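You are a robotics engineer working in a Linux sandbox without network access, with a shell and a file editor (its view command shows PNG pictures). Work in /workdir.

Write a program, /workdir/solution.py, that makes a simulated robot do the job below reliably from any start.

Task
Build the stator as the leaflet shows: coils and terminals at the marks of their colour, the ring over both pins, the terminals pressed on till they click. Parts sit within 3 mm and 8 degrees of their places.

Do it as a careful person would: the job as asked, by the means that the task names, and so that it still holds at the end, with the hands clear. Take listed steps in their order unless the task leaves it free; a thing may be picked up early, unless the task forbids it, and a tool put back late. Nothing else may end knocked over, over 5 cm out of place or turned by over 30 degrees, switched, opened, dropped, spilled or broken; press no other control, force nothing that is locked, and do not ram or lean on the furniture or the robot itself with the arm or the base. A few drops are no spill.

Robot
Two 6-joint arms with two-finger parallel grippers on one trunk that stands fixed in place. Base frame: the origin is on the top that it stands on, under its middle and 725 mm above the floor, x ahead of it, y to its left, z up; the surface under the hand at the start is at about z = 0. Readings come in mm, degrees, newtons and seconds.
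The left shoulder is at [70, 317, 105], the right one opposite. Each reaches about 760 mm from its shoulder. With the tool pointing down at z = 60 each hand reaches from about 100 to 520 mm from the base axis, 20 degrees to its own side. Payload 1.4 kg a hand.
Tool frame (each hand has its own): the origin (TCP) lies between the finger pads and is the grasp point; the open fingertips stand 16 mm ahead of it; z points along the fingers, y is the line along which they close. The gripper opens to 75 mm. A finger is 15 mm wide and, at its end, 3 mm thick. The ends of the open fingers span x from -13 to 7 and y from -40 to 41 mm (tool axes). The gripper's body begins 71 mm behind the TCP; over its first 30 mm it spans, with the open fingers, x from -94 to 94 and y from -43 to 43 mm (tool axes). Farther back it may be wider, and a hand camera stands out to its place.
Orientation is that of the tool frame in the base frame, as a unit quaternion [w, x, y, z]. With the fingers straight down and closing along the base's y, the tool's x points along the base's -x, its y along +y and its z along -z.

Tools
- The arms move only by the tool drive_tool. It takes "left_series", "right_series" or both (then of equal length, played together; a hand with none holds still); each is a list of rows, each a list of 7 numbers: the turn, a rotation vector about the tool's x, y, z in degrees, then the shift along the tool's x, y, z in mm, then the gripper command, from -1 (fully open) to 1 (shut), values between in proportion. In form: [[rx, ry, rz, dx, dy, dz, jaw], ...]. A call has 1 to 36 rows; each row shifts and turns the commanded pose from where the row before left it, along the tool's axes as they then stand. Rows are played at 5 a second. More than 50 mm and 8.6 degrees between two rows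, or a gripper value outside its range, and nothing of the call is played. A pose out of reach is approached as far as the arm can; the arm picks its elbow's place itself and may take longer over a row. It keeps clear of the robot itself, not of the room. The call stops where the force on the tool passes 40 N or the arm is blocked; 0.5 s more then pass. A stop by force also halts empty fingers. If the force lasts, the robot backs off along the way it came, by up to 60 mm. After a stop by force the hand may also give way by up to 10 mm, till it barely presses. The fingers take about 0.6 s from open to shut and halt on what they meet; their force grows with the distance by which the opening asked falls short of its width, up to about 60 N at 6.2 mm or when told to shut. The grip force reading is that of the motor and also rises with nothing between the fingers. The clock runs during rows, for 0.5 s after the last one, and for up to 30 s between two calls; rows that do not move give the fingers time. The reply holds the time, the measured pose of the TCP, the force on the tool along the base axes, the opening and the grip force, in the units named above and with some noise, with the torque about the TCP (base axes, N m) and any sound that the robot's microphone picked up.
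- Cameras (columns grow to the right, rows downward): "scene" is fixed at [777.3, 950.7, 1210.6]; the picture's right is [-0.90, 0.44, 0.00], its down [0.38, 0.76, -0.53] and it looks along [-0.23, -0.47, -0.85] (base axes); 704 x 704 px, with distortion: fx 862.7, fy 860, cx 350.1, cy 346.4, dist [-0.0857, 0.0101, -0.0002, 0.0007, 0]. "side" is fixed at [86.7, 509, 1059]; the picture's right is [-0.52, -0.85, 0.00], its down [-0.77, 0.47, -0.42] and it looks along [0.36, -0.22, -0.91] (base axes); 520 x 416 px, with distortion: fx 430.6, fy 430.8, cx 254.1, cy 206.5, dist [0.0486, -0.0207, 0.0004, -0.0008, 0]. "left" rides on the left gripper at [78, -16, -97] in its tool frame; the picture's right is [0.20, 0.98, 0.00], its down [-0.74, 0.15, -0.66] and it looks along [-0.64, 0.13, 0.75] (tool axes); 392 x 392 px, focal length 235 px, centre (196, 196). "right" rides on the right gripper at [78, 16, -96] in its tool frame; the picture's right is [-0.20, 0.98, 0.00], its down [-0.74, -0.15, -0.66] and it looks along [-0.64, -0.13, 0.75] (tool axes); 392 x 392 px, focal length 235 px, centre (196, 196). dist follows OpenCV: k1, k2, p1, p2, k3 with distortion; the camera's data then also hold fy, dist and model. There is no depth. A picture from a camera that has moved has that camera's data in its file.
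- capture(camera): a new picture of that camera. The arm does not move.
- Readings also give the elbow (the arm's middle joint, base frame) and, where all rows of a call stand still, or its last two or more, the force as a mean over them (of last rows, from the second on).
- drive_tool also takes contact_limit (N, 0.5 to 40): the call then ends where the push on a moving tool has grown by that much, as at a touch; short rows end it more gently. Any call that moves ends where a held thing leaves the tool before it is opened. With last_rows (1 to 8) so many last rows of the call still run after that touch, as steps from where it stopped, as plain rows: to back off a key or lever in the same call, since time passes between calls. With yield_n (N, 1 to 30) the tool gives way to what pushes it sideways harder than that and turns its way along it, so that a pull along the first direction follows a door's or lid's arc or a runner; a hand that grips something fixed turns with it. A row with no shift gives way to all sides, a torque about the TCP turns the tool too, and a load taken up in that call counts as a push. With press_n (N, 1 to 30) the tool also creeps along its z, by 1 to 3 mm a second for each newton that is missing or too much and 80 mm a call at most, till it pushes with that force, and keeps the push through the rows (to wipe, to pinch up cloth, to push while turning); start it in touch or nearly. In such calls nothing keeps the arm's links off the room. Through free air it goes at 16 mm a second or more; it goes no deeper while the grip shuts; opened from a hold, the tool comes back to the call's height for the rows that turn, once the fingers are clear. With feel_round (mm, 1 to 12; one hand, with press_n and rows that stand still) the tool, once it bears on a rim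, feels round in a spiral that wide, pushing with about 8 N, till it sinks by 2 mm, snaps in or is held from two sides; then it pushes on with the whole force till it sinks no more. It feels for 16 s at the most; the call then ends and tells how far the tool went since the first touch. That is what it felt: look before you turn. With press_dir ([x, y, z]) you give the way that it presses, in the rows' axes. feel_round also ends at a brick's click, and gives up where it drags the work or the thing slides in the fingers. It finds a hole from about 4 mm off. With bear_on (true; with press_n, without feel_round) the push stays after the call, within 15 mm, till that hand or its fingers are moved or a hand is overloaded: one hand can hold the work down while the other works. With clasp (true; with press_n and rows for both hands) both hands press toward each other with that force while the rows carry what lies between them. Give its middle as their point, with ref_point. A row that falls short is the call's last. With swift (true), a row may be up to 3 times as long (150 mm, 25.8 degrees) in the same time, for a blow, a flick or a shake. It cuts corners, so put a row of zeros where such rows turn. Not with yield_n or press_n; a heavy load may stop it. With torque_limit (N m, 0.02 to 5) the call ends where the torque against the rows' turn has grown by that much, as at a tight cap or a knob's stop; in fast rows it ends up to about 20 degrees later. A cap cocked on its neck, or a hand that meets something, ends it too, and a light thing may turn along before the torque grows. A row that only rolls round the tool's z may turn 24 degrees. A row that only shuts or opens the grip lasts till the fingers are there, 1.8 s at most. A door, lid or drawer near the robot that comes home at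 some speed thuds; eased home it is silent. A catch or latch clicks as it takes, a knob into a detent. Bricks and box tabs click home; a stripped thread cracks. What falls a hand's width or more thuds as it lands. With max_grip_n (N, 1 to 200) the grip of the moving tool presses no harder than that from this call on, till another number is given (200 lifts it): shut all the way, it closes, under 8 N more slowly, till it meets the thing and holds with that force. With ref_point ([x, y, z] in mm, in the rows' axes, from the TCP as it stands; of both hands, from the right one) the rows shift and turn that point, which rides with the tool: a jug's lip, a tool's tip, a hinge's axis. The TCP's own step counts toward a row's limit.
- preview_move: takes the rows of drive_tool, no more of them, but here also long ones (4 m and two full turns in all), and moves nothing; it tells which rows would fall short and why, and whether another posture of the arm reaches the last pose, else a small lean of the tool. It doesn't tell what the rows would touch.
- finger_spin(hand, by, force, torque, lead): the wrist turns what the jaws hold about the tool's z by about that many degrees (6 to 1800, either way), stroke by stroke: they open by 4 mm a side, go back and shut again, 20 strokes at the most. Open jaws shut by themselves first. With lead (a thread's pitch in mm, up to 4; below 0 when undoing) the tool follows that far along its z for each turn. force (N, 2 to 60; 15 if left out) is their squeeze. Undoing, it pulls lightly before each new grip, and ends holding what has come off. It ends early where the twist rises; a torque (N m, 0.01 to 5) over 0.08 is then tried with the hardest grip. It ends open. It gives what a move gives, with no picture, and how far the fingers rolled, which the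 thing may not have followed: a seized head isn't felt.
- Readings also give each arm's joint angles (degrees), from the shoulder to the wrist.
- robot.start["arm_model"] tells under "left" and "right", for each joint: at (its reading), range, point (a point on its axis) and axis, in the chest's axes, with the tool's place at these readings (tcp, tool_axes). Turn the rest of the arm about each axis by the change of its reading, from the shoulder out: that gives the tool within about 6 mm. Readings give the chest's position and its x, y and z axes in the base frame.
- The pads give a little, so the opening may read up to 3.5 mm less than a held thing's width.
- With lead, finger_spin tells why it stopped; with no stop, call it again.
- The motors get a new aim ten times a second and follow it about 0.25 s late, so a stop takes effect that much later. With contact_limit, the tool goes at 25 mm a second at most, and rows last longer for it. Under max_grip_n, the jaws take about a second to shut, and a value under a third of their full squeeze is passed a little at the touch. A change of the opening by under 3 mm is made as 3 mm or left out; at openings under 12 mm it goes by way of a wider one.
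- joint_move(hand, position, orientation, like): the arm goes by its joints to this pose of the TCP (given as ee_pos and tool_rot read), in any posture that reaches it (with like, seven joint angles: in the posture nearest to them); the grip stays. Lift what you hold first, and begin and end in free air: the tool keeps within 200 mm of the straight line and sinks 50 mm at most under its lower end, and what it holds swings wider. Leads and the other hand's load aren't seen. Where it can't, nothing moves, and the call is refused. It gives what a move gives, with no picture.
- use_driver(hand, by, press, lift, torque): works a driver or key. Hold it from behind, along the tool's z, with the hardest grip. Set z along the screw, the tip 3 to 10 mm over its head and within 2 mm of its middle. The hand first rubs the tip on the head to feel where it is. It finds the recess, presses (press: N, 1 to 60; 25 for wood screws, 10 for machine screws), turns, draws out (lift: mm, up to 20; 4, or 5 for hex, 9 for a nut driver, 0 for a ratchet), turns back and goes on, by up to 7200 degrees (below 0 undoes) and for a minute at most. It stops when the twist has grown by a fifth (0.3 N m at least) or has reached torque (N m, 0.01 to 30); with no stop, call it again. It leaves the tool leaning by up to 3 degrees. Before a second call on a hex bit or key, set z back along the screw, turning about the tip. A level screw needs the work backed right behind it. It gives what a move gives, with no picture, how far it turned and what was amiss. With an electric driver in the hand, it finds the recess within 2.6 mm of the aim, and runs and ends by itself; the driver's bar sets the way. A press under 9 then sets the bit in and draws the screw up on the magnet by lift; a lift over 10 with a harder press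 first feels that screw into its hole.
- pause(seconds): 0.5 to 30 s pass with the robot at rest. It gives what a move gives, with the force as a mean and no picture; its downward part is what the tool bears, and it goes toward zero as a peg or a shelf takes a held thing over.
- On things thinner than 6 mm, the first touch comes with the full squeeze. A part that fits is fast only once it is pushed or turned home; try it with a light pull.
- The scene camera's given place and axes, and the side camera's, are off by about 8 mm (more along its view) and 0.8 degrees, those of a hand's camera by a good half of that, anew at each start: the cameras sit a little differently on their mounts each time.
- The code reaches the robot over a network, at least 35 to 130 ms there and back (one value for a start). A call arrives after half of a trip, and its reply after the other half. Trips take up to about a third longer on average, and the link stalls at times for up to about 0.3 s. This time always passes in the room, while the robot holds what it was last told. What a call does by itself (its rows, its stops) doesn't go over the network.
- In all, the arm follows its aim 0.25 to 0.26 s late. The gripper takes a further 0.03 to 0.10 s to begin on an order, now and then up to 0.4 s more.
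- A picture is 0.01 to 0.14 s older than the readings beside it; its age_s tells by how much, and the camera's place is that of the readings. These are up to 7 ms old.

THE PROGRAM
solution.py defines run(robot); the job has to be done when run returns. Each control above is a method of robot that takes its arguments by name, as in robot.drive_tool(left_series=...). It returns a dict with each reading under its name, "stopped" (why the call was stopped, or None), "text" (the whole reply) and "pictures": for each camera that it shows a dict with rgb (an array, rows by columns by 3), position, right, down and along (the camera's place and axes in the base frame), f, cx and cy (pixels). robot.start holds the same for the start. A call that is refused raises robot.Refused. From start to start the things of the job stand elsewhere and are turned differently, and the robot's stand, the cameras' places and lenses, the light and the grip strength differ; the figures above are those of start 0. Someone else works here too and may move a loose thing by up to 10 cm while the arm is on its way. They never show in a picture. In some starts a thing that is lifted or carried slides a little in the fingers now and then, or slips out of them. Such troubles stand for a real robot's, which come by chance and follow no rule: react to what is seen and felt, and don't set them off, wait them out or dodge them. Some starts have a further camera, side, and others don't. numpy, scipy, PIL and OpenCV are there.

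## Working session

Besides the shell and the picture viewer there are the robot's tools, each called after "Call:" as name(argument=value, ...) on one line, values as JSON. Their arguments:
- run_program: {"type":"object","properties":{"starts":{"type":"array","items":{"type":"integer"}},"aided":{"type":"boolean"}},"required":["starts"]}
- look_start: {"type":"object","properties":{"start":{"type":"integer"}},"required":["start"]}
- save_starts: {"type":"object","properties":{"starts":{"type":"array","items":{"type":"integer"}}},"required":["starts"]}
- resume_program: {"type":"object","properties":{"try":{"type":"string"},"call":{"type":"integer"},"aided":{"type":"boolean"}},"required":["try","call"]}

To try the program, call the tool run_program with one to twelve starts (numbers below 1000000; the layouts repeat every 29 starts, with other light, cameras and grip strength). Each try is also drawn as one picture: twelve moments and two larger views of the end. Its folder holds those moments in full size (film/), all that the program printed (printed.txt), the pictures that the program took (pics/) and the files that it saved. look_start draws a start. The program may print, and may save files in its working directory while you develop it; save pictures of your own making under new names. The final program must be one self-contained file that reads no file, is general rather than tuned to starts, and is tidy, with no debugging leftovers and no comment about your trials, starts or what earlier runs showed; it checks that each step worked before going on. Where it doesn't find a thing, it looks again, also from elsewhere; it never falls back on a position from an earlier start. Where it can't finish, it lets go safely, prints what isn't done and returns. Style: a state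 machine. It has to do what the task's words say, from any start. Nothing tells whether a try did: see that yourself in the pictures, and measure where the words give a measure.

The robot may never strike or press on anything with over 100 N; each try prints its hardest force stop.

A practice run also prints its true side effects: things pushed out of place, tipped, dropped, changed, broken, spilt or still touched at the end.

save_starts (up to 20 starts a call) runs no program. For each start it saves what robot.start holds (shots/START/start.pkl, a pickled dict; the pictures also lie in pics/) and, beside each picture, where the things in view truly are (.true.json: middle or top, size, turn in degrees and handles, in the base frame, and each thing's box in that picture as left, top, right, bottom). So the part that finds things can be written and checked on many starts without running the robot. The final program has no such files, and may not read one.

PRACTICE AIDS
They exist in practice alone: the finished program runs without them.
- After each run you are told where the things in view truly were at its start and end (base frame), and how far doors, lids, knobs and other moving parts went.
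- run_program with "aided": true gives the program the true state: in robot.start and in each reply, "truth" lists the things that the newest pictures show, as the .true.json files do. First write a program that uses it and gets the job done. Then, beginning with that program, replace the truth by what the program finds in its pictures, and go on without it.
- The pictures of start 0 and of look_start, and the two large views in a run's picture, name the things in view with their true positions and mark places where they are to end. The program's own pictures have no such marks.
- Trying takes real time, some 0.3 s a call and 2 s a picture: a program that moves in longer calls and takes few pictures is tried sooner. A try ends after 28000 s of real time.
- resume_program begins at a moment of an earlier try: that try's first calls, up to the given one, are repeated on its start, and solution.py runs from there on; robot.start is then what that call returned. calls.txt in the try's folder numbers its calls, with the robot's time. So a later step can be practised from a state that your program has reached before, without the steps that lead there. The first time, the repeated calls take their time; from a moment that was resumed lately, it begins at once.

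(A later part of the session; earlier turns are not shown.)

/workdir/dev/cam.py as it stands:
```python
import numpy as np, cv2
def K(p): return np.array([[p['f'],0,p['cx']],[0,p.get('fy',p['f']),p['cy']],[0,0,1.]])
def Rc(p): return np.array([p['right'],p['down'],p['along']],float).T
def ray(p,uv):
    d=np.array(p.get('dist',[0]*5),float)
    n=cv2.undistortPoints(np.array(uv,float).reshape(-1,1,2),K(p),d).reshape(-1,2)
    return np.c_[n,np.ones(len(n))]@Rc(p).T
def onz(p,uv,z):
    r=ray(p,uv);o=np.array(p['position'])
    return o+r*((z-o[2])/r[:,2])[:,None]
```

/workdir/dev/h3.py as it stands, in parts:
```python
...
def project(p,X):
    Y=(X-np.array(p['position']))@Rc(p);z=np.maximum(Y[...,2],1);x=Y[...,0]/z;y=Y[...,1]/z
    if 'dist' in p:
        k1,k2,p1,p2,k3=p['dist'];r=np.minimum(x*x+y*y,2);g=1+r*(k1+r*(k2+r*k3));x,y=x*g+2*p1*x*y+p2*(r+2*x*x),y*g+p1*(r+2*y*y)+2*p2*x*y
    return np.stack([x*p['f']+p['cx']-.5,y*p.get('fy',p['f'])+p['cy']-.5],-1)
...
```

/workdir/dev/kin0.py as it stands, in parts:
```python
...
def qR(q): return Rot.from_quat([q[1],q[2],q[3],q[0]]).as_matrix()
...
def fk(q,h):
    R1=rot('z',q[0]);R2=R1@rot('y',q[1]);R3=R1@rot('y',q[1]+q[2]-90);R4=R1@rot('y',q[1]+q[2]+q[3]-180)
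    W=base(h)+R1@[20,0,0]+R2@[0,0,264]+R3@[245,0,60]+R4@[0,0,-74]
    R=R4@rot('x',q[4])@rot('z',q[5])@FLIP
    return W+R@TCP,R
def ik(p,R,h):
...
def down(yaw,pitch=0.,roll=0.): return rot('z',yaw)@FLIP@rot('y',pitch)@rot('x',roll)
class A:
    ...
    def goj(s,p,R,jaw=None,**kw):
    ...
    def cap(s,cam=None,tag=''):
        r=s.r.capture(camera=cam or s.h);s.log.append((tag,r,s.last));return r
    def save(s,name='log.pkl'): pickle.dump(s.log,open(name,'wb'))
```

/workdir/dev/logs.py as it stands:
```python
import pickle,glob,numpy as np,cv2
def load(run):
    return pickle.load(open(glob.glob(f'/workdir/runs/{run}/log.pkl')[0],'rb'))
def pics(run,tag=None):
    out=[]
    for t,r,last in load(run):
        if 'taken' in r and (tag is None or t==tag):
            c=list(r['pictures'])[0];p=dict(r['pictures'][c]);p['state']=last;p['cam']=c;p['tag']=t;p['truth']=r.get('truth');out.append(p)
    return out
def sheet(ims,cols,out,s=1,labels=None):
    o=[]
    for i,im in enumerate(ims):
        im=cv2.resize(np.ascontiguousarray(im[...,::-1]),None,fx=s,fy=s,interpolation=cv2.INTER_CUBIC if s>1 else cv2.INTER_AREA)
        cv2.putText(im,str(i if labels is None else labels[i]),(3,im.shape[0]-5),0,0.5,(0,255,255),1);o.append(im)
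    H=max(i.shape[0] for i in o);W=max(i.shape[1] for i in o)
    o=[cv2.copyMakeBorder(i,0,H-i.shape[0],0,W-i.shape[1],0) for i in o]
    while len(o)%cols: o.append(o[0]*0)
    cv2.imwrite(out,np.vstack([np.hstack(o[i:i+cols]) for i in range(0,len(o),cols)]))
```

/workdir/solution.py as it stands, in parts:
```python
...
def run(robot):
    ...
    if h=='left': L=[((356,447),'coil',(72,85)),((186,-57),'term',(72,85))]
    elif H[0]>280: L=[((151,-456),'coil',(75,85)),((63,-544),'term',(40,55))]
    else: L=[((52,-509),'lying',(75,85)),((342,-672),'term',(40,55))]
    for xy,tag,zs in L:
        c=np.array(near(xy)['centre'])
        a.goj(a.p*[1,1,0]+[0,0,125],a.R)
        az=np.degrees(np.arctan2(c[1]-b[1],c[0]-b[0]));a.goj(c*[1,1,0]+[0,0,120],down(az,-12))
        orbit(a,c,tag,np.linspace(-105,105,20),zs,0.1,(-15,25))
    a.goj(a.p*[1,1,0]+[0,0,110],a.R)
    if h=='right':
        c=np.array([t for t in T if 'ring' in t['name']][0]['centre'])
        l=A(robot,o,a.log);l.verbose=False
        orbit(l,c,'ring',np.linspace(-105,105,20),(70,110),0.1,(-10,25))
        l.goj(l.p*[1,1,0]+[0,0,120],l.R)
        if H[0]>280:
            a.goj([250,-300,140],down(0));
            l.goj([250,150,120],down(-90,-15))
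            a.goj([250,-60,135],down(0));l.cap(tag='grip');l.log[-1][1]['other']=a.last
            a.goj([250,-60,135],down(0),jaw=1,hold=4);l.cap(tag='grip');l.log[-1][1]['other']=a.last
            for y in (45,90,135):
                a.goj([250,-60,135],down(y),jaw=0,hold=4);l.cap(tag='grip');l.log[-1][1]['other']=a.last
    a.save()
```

Call:
run_program(starts=[3,7,0], aided=true)

```text
start 3: the program crashed; ended at 79 s after 95 calls; force stops 0; side effects: none; picture: runs/006_start3/film.png
truly, at the start (base frame, mm): red coil middle [281.0, -66.0, 31.0], turned -88.0 degrees; red coil middle [386.0, -473.0, 31.0], turned -76.0 degrees; yellow coil middle [283.0, -136.0, 31.0], turned -88.0 degrees; yellow coil middle [290.0, -498.0, 31.0], turned -76.0 degrees; blue coil middle [231.0, -67.0, 31.0], turned -88.0 degrees; blue coil middle [404.0, -541.0, 31.0], turned -76.0 degrees; red coil middle [151.0, -456.0, 26.0], turned -168.0 degrees; red coil middle [233.0, -137.0, 31.0], turned -88.0 degrees; yellow coil middle [355.0, -554.0, 31.0], turned -76.0 degrees; yellow coil middle [427.0, -44.0, 26.0], turned 89.0 degrees; blue coil middle [338.0, -486.0, 31.0], turned -76.0 degrees; blue coil middle [426.0, -151.0, 26.0], turned 1.0 degrees; connection ring middle [363.0, 209.0, 13.0], turned -81.0 degrees; red terminal middle [63.0, -544.0, 8.0], turned -1.0 degrees; yellow terminal middle [339.0, -717.0, 8.0], turned 30.0 degrees; blue terminal middle [403.0, -659.0, 8.0], turned 11.0 degrees
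truly, at the end (base frame, mm): red coil middle [281.0, -66.0, 31.0], turned -88.0 degrees; red coil middle [386.0, -473.0, 31.0], turned -76.0 degrees; yellow coil middle [283.0, -136.0, 31.0], turned -88.0 degrees; yellow coil middle [290.0, -498.0, 31.0], turned -76.0 degrees; blue coil middle [231.0, -67.0, 31.0], turned -88.0 degrees; blue coil middle [404.0, -541.0, 31.0], turned -76.0 degrees; red coil middle [151.0, -456.0, 26.0], turned -168.0 degrees; red coil middle [233.0, -137.0, 31.0], turned -88.0 degrees; yellow coil middle [355.0, -554.0, 31.0], turned -76.0 degrees; yellow coil middle [427.0, -44.0, 26.0], turned 89.0 degrees; blue coil middle [338.0, -486.0, 31.0], turned -76.0 degrees; blue coil middle [426.0, -151.0, 26.0], turned 1.0 degrees; connection ring middle [363.0, 209.0, 13.0], turned -81.0 degrees; red terminal middle [63.0, -544.0, 8.0], turned -1.0 degrees; yellow terminal middle [339.0, -717.0, 8.0], turned 30.0 degrees; blue terminal middle [403.0, -659.0, 8.0], turned 11.0 degrees
Traceback (most recent call last):
  File "solution.py", line 32, in run
    a.goj(a.p*[1,1,0]+[0,0,125],a.R)
    ~~~~~^^^^^^^^^^^^^^^^^^^^^^^^^^^
  File "/workdir/dev/kin0.py", line 63, in goj
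    q0=ik(s.p,s.R,s.h);q1=ik(p,R,s.h);assert ok(q1,0),q1
                                             ~~^^^^^^
AssertionError: [-52.96  -8.28 112.39  90.85   9.03 105.97]

start 7: the program ran to its end; ended at 148 s after 179 calls; force stops 0; side effects: none; picture: runs/006_start7/film.png
truly, at the start (base frame, mm): red coil middle [185.0, -57.0, 31.0], turned -90.0 degrees; red coil middle [345.0, -362.0, 26.0], turned 128.0 degrees; yellow coil middle [174.0, -177.0, 27.0], turned 173.0 degrees; yellow coil middle [52.0, -509.0, 18.0], turned 155.0 degrees; blue coil middle [87.0, 9.0, 26.0], turned 156.0 degrees; blue coil middle [398.0, -525.0, 26.0], turned -21.0 degrees; red coil middle [48.0, -466.0, 26.0], turned 106.0 degrees; red coil middle [93.0, -147.0, 27.0], turned 38.0 degrees; yellow coil middle [185.0, -548.0, 31.0], turned -90.0 degrees; yellow coil middle [346.0, -39.0, 26.0], turned 85.0 degrees; blue coil middle [185.0, -478.0, 31.0], turned -90.0 degrees; blue coil middle [306.0, -154.0, 26.0], turned -178.0 degrees; connection ring middle [197.0, 166.0, 13.0], turned -56.0 degrees; red terminal middle [11.0, -530.0, 8.0], turned -8.0 degrees; yellow terminal middle [151.0, -728.0, 8.0], turned -74.0 degrees; blue terminal middle [342.0, -672.0, 8.0], turned 44.0 degrees
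truly, at the end (base frame, mm): red coil middle [185.0, -57.0, 31.0], turned -90.0 degrees; red coil middle [345.0, -362.0, 26.0], turned 128.0 degrees; yellow coil middle [174.0, -177.0, 27.0], turned 173.0 degrees; yellow coil middle [52.0, -509.0, 18.0], turned 155.0 degrees; blue coil middle [87.0, 9.0, 26.0], turned 156.0 degrees; blue coil middle [398.0, -525.0, 26.0], turned -21.0 degrees; red coil middle [48.0, -466.0, 26.0], turned 106.0 degrees; red coil middle [93.0, -147.0, 27.0], turned 38.0 degrees; yellow coil middle [185.0, -548.0, 31.0], turned -90.0 degrees; yellow coil middle [346.0, -39.0, 26.0], turned 85.0 degrees; blue coil middle [185.0, -478.0, 31.0], turned -90.0 degrees; blue coil middle [306.0, -154.0, 26.0], turned -178.0 degrees; connection ring middle [197.0, 166.0, 13.0], turned -56.0 degrees; red terminal middle [11.0, -530.0, 8.0], turned -8.0 degrees; yellow terminal middle [151.0, -728.0, 8.0], turned -74.0 degrees; blue terminal middle [342.0, -672.0, 8.0], turned 44.0 degrees

start 0: the program ran to its end; ended at 111 s after 138 calls; force stops 0; side effects: none; picture: runs/006_start0/film.png
truly, at the start (base frame, mm): red coil middle [561.0, 357.0, 31.0], turned -138.0 degrees; red coil middle [329.0, 60.0, 26.0], turned 68.0 degrees; yellow coil middle [508.0, 310.0, 31.0], turned -138.0 degrees; yellow coil middle [236.0, 152.0, 26.0], turned -135.0 degrees; blue coil middle [527.0, 394.0, 31.0], turned -138.0 degrees; blue coil middle [235.0, -16.0, 26.0], turned -165.0 degrees; red coil middle [103.0, 109.0, 31.0], turned -136.0 degrees; red coil middle [356.0, 447.0, 26.0], turned 112.0 degrees; yellow coil middle [137.0, 73.0, 31.0], turned -136.0 degrees; yellow coil middle [594.0, 319.0, 31.0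], turned -138.0 degrees; blue coil middle [188.0, 121.0, 31.0], turned -136.0 degrees; blue coil middle [542.0, 273.0, 31.0], turned -138.0 degrees; connection ring middle [679.0, 470.0, 13.0], turned -90.0 degrees; red terminal middle [186.0, -57.0, 8.0], turned -178.0 degrees; yellow terminal middle [108.0, -88.0, 8.0], turned -98.0 degrees; blue terminal middle [341.0, -110.0, 8.0], turned -56.0 degrees
truly, at the end (base frame, mm): red coil middle [561.0, 357.0, 31.0], turned -138.0 degrees; red coil middle [329.0, 60.0, 26.0], turned 68.0 degrees; yellow coil middle [508.0, 310.0, 31.0], turned -138.0 degrees; yellow coil middle [236.0, 152.0, 26.0], turned -135.0 degrees; blue coil middle [527.0, 394.0, 31.0], turned -138.0 degrees; blue coil middle [251.0, -3.0, 26.0], turned -151.0 degrees; red coil middle [103.0, 109.0, 31.0], turned -136.0 degrees; red coil middle [356.0, 447.0, 26.0], turned 112.0 degrees; yellow coil middle [137.0, 73.0, 31.0], turned -136.0 degrees; yellow coil middle [594.0, 319.0, 31.0], turned -138.0 degrees; blue coil middle [188.0, 121.0, 31.0], turned -136.0 degrees; blue coil middle [542.0, 273.0, 31.0], turned -138.0 degrees; connection ring middle [679.0, 470.0, 13.0], turned -90.0 degrees; red terminal middle [186.0, -57.0, 8.0], turned -178.0 degrees; yellow terminal middle [108.0, -88.0, 8.0], turned -98.0 degrees; blue terminal middle [341.0, -110.0, 8.0], turned -56.0 degrees
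```

```bash
cd /workdir; sed -i 's/a.goj(a.p\*\[1,1,0\]+\[0,0,125\],a.R)/up(a,125)/; s/a.goj(a.p\*\[1,1,0\]+\[0,0,110\],a.R)/up(a,110)/; s/l.goj(l.p\*\[1,1,0\]+\[0,0,120\],l.R)/up(l,120)/' solution.py; cat >> solution.py <<'E'
def up(a,z):
    q=ik(a.p,a.R,a.h);q[4]*=0.3
    while fk(q,a.h)[0][2]<z: q[2]-=1
    a.goj(*fk(q,a.h))
E
python3 - <<'E'
import sys;sys.path.insert(0,'dev')
from logs import *
from h3 import project
def crop(p,name,r=60):
    T=p['truth'];T=T['things'] if isinstance(T,dict) else T
    t=min(T,key=lambda t:np.hypot(*(np.array(t['centre'][:2])-name)));b=t['box'];x,y=(b[0]+b[2])//2,(b[1]+b[3])//2
    return cv2.copyMakeBorder(p['rgb'],r,r,r,r,0)[y:y+2*r,x:x+2*r]
A=[crop(p,(356,447),52) for p in pics('006_start0','coil')[::2]]
B=[crop(p,(52,-509),52) for p in pics('006_start7','lying')[::4]]
sheet(A+B,5,'v/a.png',3.6)
E
```

```text
Traceback (most recent call last):
  File "<stdin>", line 8, in <module>
  File "<stdin>", line 6, in crop
KeyError: 'box'
```

Call:
run_program(starts=[3], aided=true)

```text
start 3: the program ran to its end; ended at 165 s after 191 calls; force stops 0; side effects: none; picture: runs/007_start3/film.png
truly, at the start (base frame, mm): red coil middle [281.0, -66.0, 31.0], turned -88.0 degrees; red coil middle [386.0, -473.0, 31.0], turned -76.0 degrees; yellow coil middle [283.0, -136.0, 31.0], turned -88.0 degrees; yellow coil middle [290.0, -498.0, 31.0], turned -76.0 degrees; blue coil middle [231.0, -67.0, 31.0], turned -88.0 degrees; blue coil middle [404.0, -541.0, 31.0], turned -76.0 degrees; red coil middle [151.0, -456.0, 26.0], turned -168.0 degrees; red coil middle [233.0, -137.0, 31.0], turned -88.0 degrees; yellow coil middle [355.0, -554.0, 31.0], turned -76.0 degrees; yellow coil middle [427.0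, -44.0, 26.0], turned 89.0 degrees; blue coil middle [338.0, -486.0, 31.0], turned -76.0 degrees; blue coil middle [426.0, -151.0, 26.0], turned 1.0 degrees; connection ring middle [363.0, 209.0, 13.0], turned -81.0 degrees; red terminal middle [63.0, -544.0, 8.0], turned -1.0 degrees; yellow terminal middle [339.0, -717.0, 8.0], turned 30.0 degrees; blue terminal middle [403.0, -659.0, 8.0], turned 11.0 degrees
truly, at the end (base frame, mm): red coil middle [281.0, -66.0, 31.0], turned -88.0 degrees; red coil middle [386.0, -473.0, 31.0], turned -76.0 degrees; yellow coil middle [283.0, -136.0, 31.0], turned -88.0 degrees; yellow coil middle [290.0, -498.0, 31.0], turned -76.0 degrees; blue coil middle [231.0, -67.0, 31.0], turned -88.0 degrees; blue coil middle [404.0, -541.0, 31.0], turned -76.0 degrees; red coil middle [151.0, -456.0, 26.0], turned -168.0 degrees; red coil middle [233.0, -137.0, 31.0], turned -88.0 degrees; yellow coil middle [355.0, -554.0, 31.0], turned -76.0 degrees; yellow coil middle [427.0, -44.0, 26.0], turned 89.0 degrees; blue coil middle [338.0, -486.0, 31.0], turned -76.0 degrees; blue coil middle [426.0, -151.0, 26.0], turned 1.0 degrees; connection ring middle [363.0, 209.0, 13.0], turned -81.0 degrees; red terminal middle [13.0, -596.0, 8.0], turned -20.0 degrees; yellow terminal middle [339.0, -717.0, 8.0], turned 30.0 degrees; blue terminal middle [403.0, -659.0, 8.0], turned 11.0 degrees
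```

View /workdir/v/a.png

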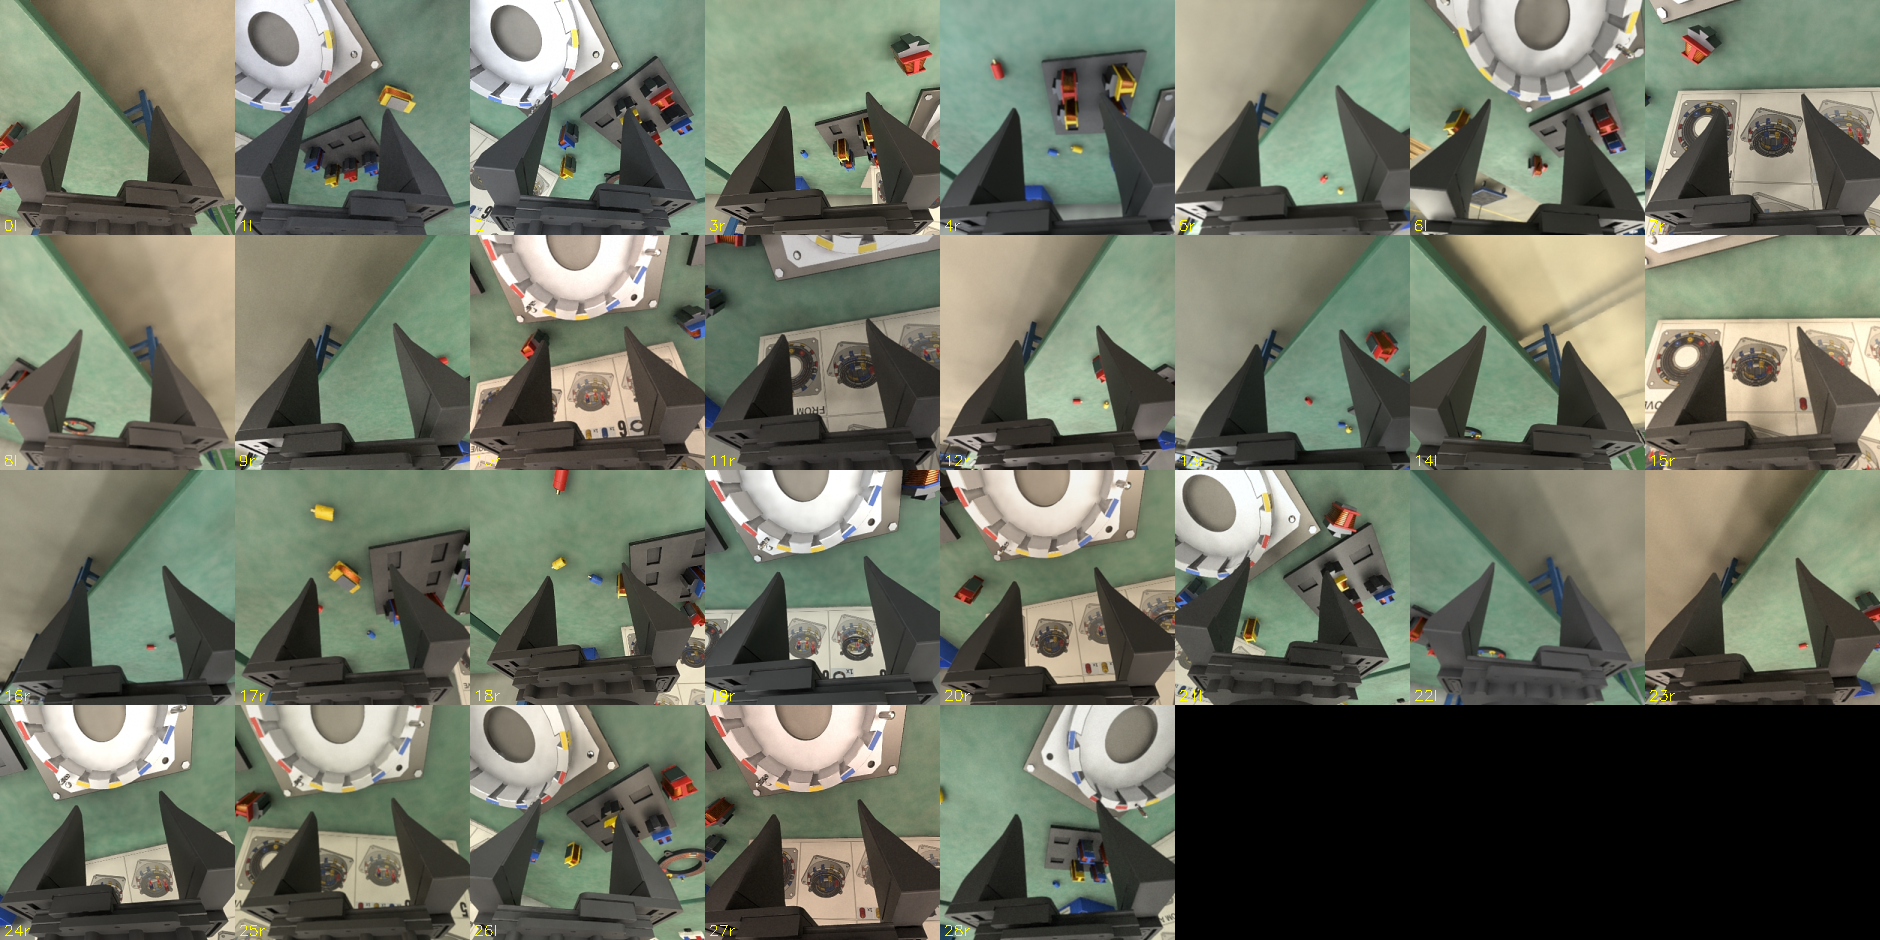

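```bash
cd /workdir; rm v/a.png; cat >> dev/logs.py <<'E'
def crop(p,X,r=60):
    from h3 import project
    x,y=np.clip(project(p,np.array(X,float)),0,391).astype(int)
    return cv2.copyMakeBorder(p['rgb'],r,r,r,r,0)[y:y+2*r,x:x+2*r]
E
python3 - <<'E'
import sys;sys.path.insert(0,'dev')
from logs import *
A=[crop(p,(356,447,30),56) for p in pics('006_start0','coil')[::2]]
B=[crop(p,(52,-509,18),56) for p in pics('006_start7','lying')[::4]]
sheet(A+B,5,'v/a.png',3.3)
print(pics('006_start7','lying')[0]['truth'])
E
```

```text
[{'name': 'red coil', 'centre': [185.0, -57.0, 31.0], 'size': [35.0, 33.0, 51.0], 'yaw': -90.0, 'tilt': 0, 'foot_top_z': [5.0, 56.0]}, {'name': 'red coil', 'centre': [345.0, -362.0, 26.0], 'size': [35.0, 33.0, 51.0], 'yaw': 128.0, 'tilt': 0, 'foot_top_z': [0.0, 51.0]}, {'name': 'yellow coil', 'centre': [174.0, -177.0, 27.0], 'size': [35.0, 33.0, 51.0], 'yaw': 173.0, 'tilt': 5, 'foot_top_z': [-1.0, 54.0]}, {'name': 'yellow coil', 'centre': [52.0, -509.0, 18.0], 'size': [35.0, 33.0, 51.0], 'yaw': 155.0, 'tilt': 90, 'foot_top_z': [0.0, 35.0]}, {'name': 'blue coil', 'centre': [87.0, 9.0, 26.0], 'size': [35.0, 33.0, 51.0], 'yaw': 156.0, 'tilt': 0, 'foot_top_z': [0.0, 51.0]}, {'name': 'blue coil', 'centre': [398.0, -525.0, 26.0], 'size': [35.0, 33.0, 51.0], 'yaw': -21.0, 'tilt': 0, 'foot_top_z': [0.0, 51.0]}, {'name': 'red coil', 'centre': [48.0, -466.0, 26.0], 'size': [35.0, 33.0, 51.0], 'yaw': 106.0, 'tilt': 0, 'foot_top_z': [0.0, 51.0]}, {'name': 'red coil', 'centre': [93.0, -147.0, 27.0], 'size': [35.0, 33.0, 51.0], 'yaw': 38.0, 'tilt': 6, 'foot_top_z': [-1.0, 55.0]}, {'name': 'yellow coil', 'centre': [185.0, -548.0, 31.0], 'size': [35.0, 33.0, 51.0], 'yaw': -90.0, 'tilt': 0, 'foot_top_z': [5.0, 56.0]}, {'name': 'yellow coil', 'centre': [346.0, -39.0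, 26.0], 'size': [35.0, 33.0, 51.0], 'yaw': 85.0, 'tilt': 0, 'foot_top_z': [0.0, 51.0]}, {'name': 'blue coil', 'centre': [185.0, -478.0, 31.0], 'size': [35.0, 33.0, 51.0], 'yaw': -90.0, 'tilt': 0, 'foot_top_z': [5.0, 56.0]}, {'name': 'blue coil', 'centre': [306.0, -154.0, 26.0], 'size': [35.0, 33.0, 51.0], 'yaw': -178.0, 'tilt': 0, 'foot_top_z': [0.0, 51.0]}, {'name': 'connection ring', 'centre': [197.0, 166.0, 13.0], 'size': [138.0, 124.0, 26.0], 'yaw': -56.0, 'tilt': 0, 'foot_top_z': [0.0, 26.0]}, {'name': 'red terminal', 'centre': [11.0, -530.0, 8.0], 'size': [15.0, 15.0, 28.0], 'yaw': -8.0, 'tilt': 90, 'foot_top_z': [0.0, 15.0]}, {'name': 'yellow terminal', 'centre': [151.0, -728.0, 8.0], 'size': [15.0, 15.0, 28.0], 'yaw': -74.0, 'tilt': 90, 'foot_top_z': [0.0, 15.0]}, {'name': 'blue terminal', 'centre': [342.0, -672.0, 8.0], 'size': [15.0, 15.0, 28.0], 'yaw': 44.0, 'tilt': 90, 'foot_top_z': [0.0, 15.0]}]
```

View /workdir/v/a.png

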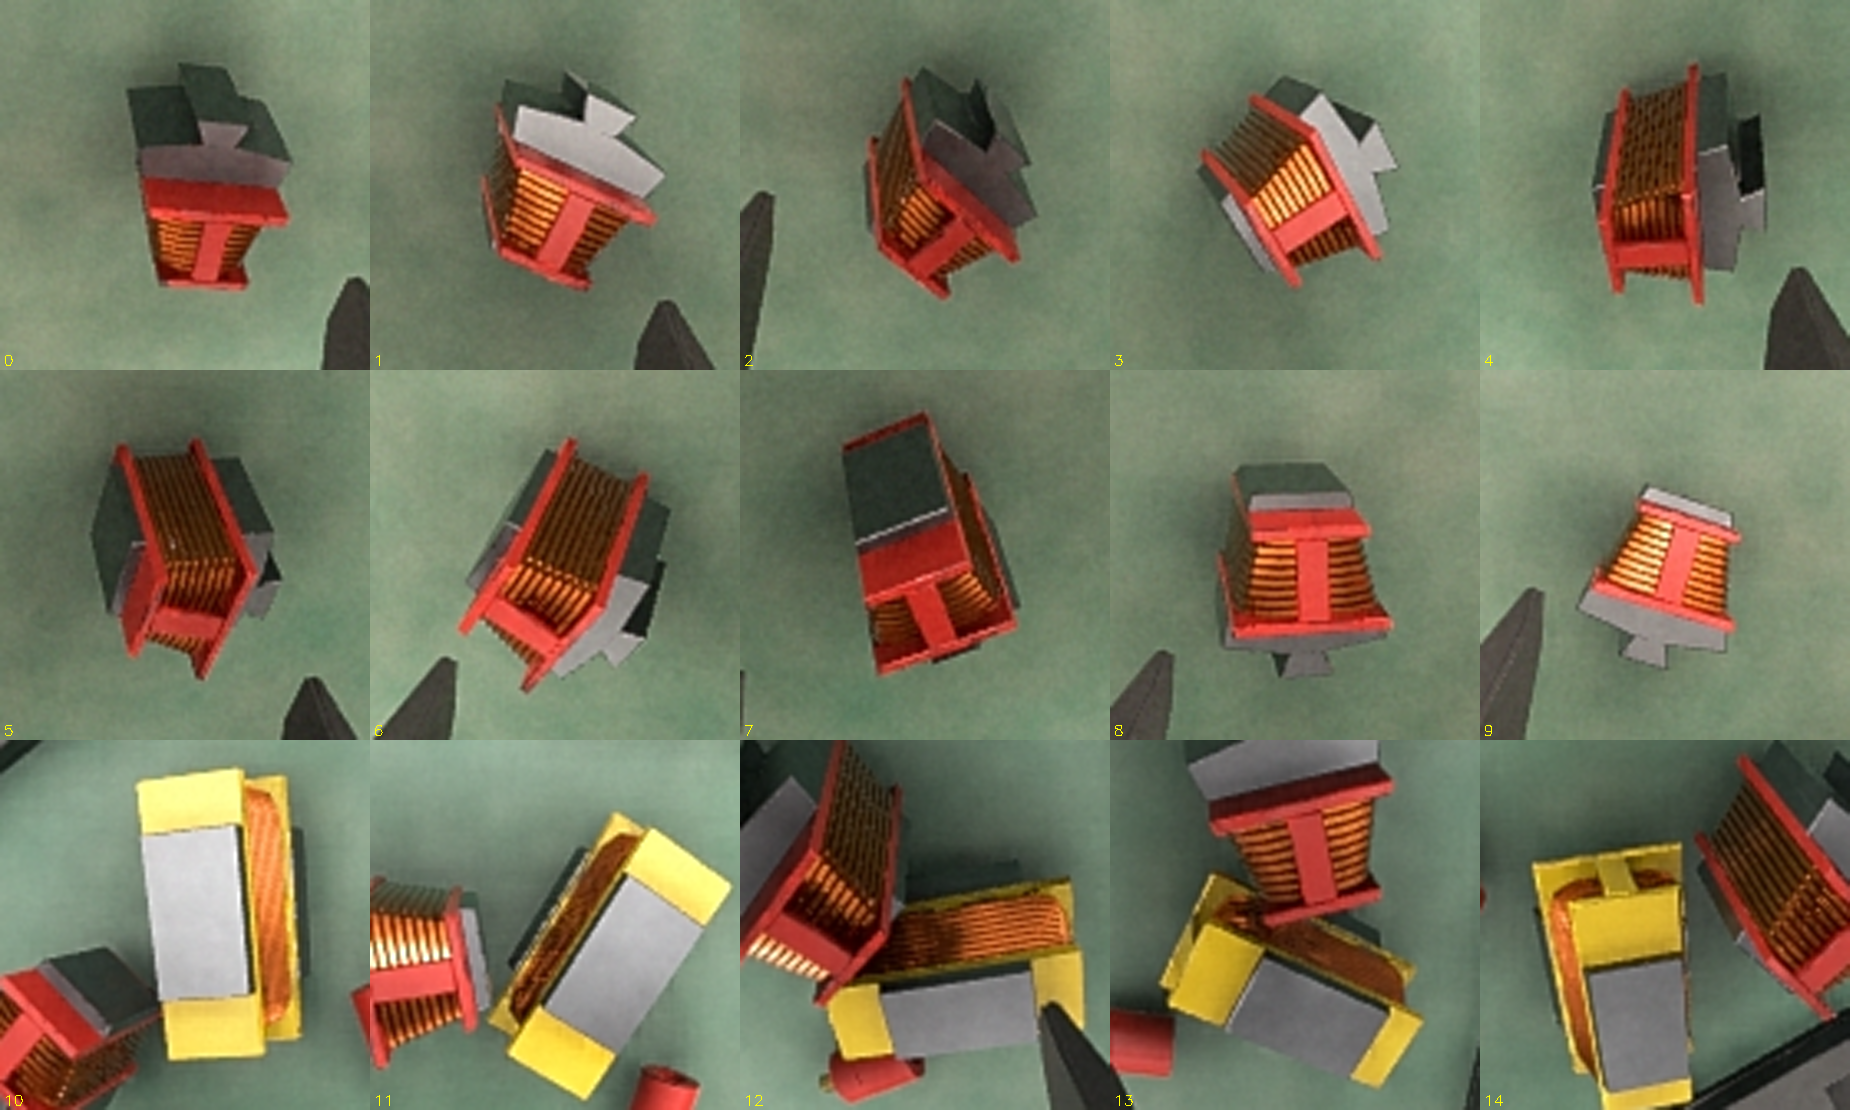

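```bash
cd /workdir; rm v/a.png; python3 - <<'E'
import sys;sys.path.insert(0,'dev')
from logs import *
A=[p['rgb'][:290] for p in pics('007_start3','ring')[::5]]
G=[np.clip((p['rgb']/255.)**0.6*255,0,255).astype(np.uint8)[:290] for p in pics('007_start3','grip')]
sheet(A+G,3,'v/a.png',1.6)
B=[crop(p,(186,-57,8),30) for p in pics('006_start0','term')[::3]]+[crop(p,(342,-672,8),40) for p in pics('006_start7','term')[::3]]
B=[cv2.resize(b,(240,240),interpolation=cv2.INTER_CUBIC) for b in B]
sheet(B,7,'v/b.png',1)
E
```

```text
(no output)
```

View /workdir/v/a.png

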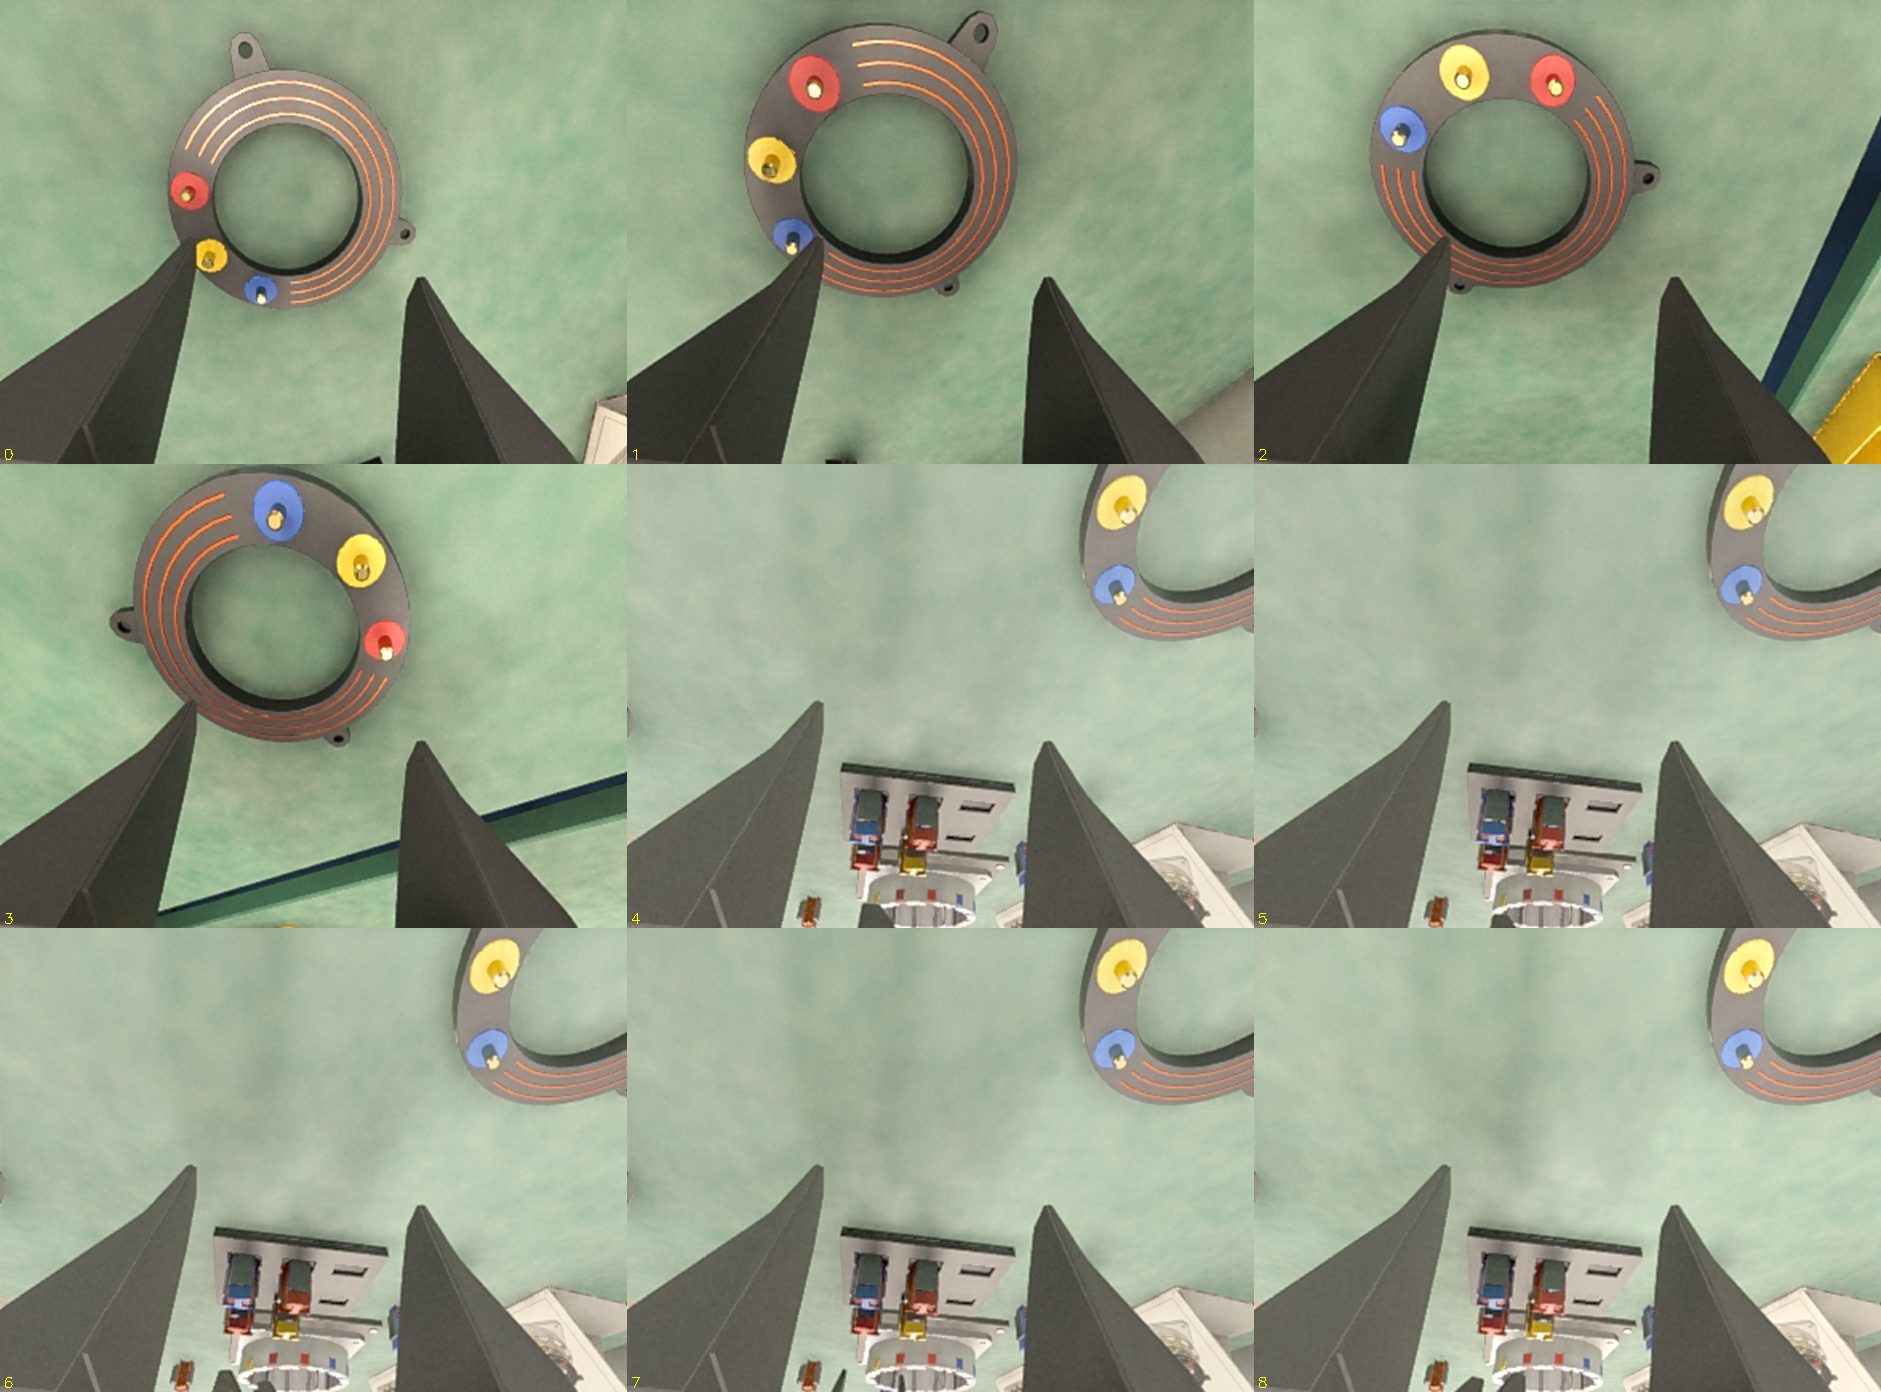

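View /workdir/v/b.png

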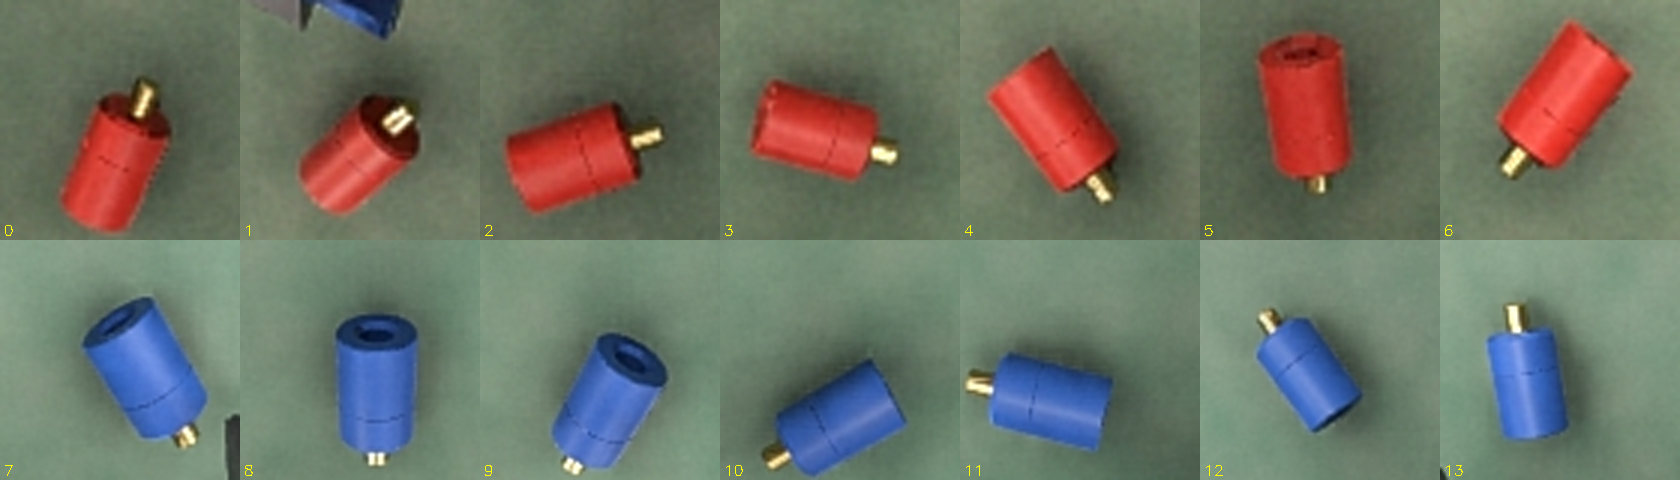

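```bash
cd /workdir; cat > solution.py <<'E'
import sys;sys.path.insert(0,'/workdir/dev')
from kin0 import *
def run(robot):
    a=A(robot,'right');l=A(robot,'left',a.log);a.verbose=l.verbose=False
    a.goj([250,-300,140],down(0));a.goj([250,-45,110],down(0))
    l.goj([280,200,150],down(-90,-30))
    l.goj([250,100,185],down(-90,-60))
    for y,w in ((0,-1),(0,1),(-45,0),(45,0),(90,0),(135,0),(150,-1)):
        a.goj([250,-45,110],down(y),jaw=w,hold=4);l.cap(tag='grip');l.log[-1][1]['other']=a.last
    a.save()
E
cat > dev/t.py <<'E'
import sys;sys.path.insert(0,'dev')
from logs import *
G=[np.clip((p['rgb']/255.)**0.6*255,0,255).astype(np.uint8)[:290] for p in pics('008_start3','grip')]
sheet(G[:6],3,'v/a.png',1.6)
E
```

```text
(no output)
```

Call:
run_program(starts=[3])

```text
start 3: the program ran to its end; ended at 25 s after 18 calls; force stops 0; side effects: none; picture: runs/008_start3/film.png
truly, at the start (base frame, mm): red coil middle [281.0, -66.0, 31.0], turned -88.0 degrees; red coil middle [386.0, -473.0, 31.0], turned -76.0 degrees; yellow coil middle [283.0, -136.0, 31.0], turned -88.0 degrees; yellow coil middle [290.0, -498.0, 31.0], turned -76.0 degrees; blue coil middle [231.0, -67.0, 31.0], turned -88.0 degrees; blue coil middle [404.0, -541.0, 31.0], turned -76.0 degrees; red coil middle [151.0, -456.0, 26.0], turned -168.0 degrees; red coil middle [233.0, -137.0, 31.0], turned -88.0 degrees; yellow coil middle [355.0, -554.0, 31.0], turned -76.0 degrees; yellow coil middle [427.0, -44.0, 26.0], turned 89.0 degrees; blue coil middle [338.0, -486.0, 31.0], turned -76.0 degrees; blue coil middle [426.0, -151.0, 26.0], turned 1.0 degrees; connection ring middle [363.0, 209.0, 13.0], turned -81.0 degrees; red terminal middle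 [63.0, -544.0, 8.0], turned -1.0 degrees; yellow terminal middle [339.0, -717.0, 8.0], turned 30.0 degrees; blue terminal middle [403.0, -659.0, 8.0], turned 11.0 degrees
truly, at the end (base frame, mm): red coil middle [281.0, -66.0, 31.0], turned -88.0 degrees; red coil middle [386.0, -473.0, 31.0], turned -76.0 degrees; yellow coil middle [283.0, -136.0, 31.0], turned -88.0 degrees; yellow coil middle [290.0, -498.0, 31.0], turned -76.0 degrees; blue coil middle [231.0, -67.0, 31.0], turned -88.0 degrees; blue coil middle [404.0, -541.0, 31.0], turned -76.0 degrees; red coil middle [151.0, -456.0, 26.0], turned -168.0 degrees; red coil middle [233.0, -137.0, 31.0], turned -88.0 degrees; yellow coil middle [355.0, -554.0, 31.0], turned -76.0 degrees; yellow coil middle [427.0, -44.0, 26.0], turned 89.0 degrees; blue coil middle [338.0, -486.0, 31.0], turned -76.0 degrees; blue coil middle [426.0, -151.0, 26.0], turned 1.0 degrees; connection ring middle [363.0, 209.0, 13.0], turned -81.0 degrees; red terminal middle [63.0, -544.0, 8.0], turned -1.0 degrees; yellow terminal middle [339.0, -717.0, 8.0], turned 30.0 degrees; blue terminal middle [403.0, -659.0, 8.0], turned 11.0 degrees
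```

```bash
cd /workdir; rm v/a.png; python3 dev/t.py
```

```text
(no output)
```

View /workdir/v/a.png

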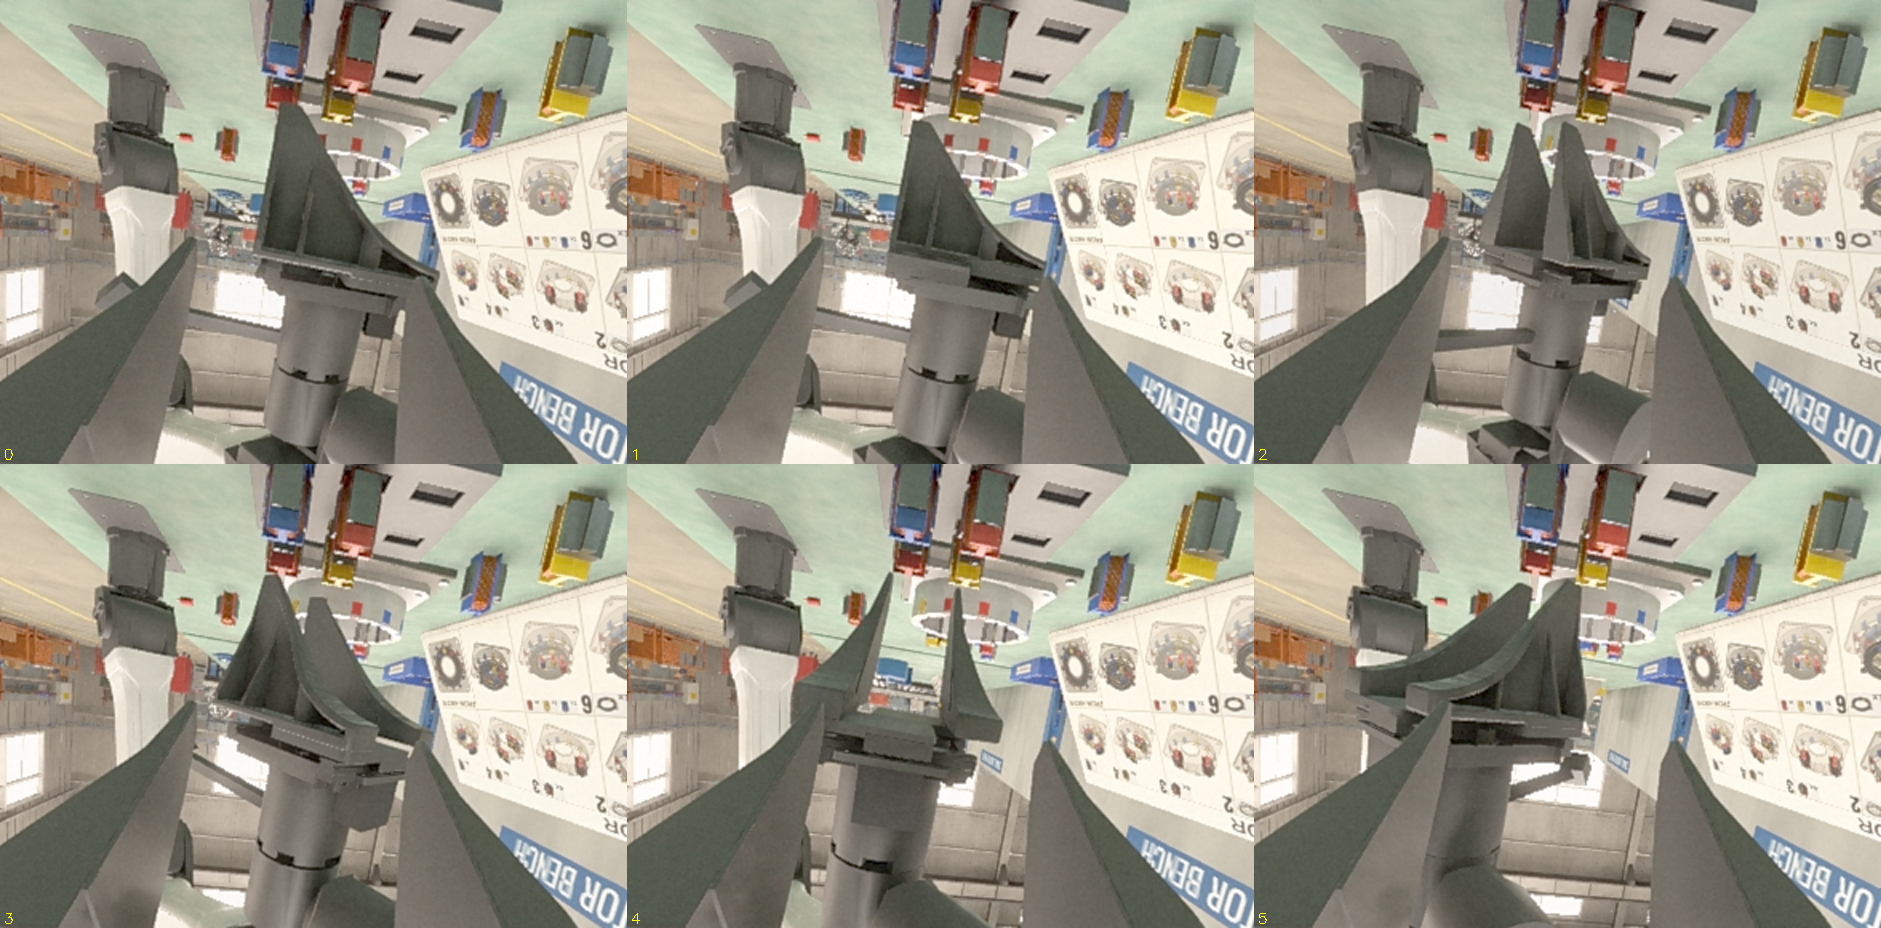

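```bash
cd /workdir; rm v/a.png; cat > dev/t.py <<'E'
import sys;sys.path.insert(0,'dev')
from logs import *
from kin0 import *
from h3 import project
L=[r for t,r,_ in load('008_start3') if t=='grip']
def rect(r,fn,us,vs,S=6):
    p=r['pictures']['left'];o=r['other'];R=qR(o['right_tool_rot']);t=np.array(o['right_ee_pos'])
    u,v=np.meshgrid(np.arange(us[0],us[1],1/S),np.arange(vs[0],vs[1],1/S))
    U=project(p,fn(u,v)@R.T+t).astype(np.float32)
    im=cv2.remap(np.clip((p['rgb']/255.)**0.6*255,0,255).astype(np.uint8),U[...,0],U[...,1],cv2.INTER_CUBIC)
    for a in range(us[0],us[1],10):
        for b in range(vs[0],vs[1],10): cv2.circle(im,((a-us[0])*S,(b-vs[0])*S),1+2*(a==0 and b==0),(255,0,0),-1)
    return im
sheet([rect(L[1],lambda u,v:np.stack([u,0*u,v],-1),(-100,30),(-100,40)),rect(L[4],lambda u,v:np.stack([0*u,u,v],-1),(-60,60),(-100,40))],2,'v/a.png')
print([r['other']['right_width'] for r in L])
E
python3 dev/t.py
```

```text
[75.0, 0.0, 38.0, 38.0, 38.0, 38.0, 75.0]
```

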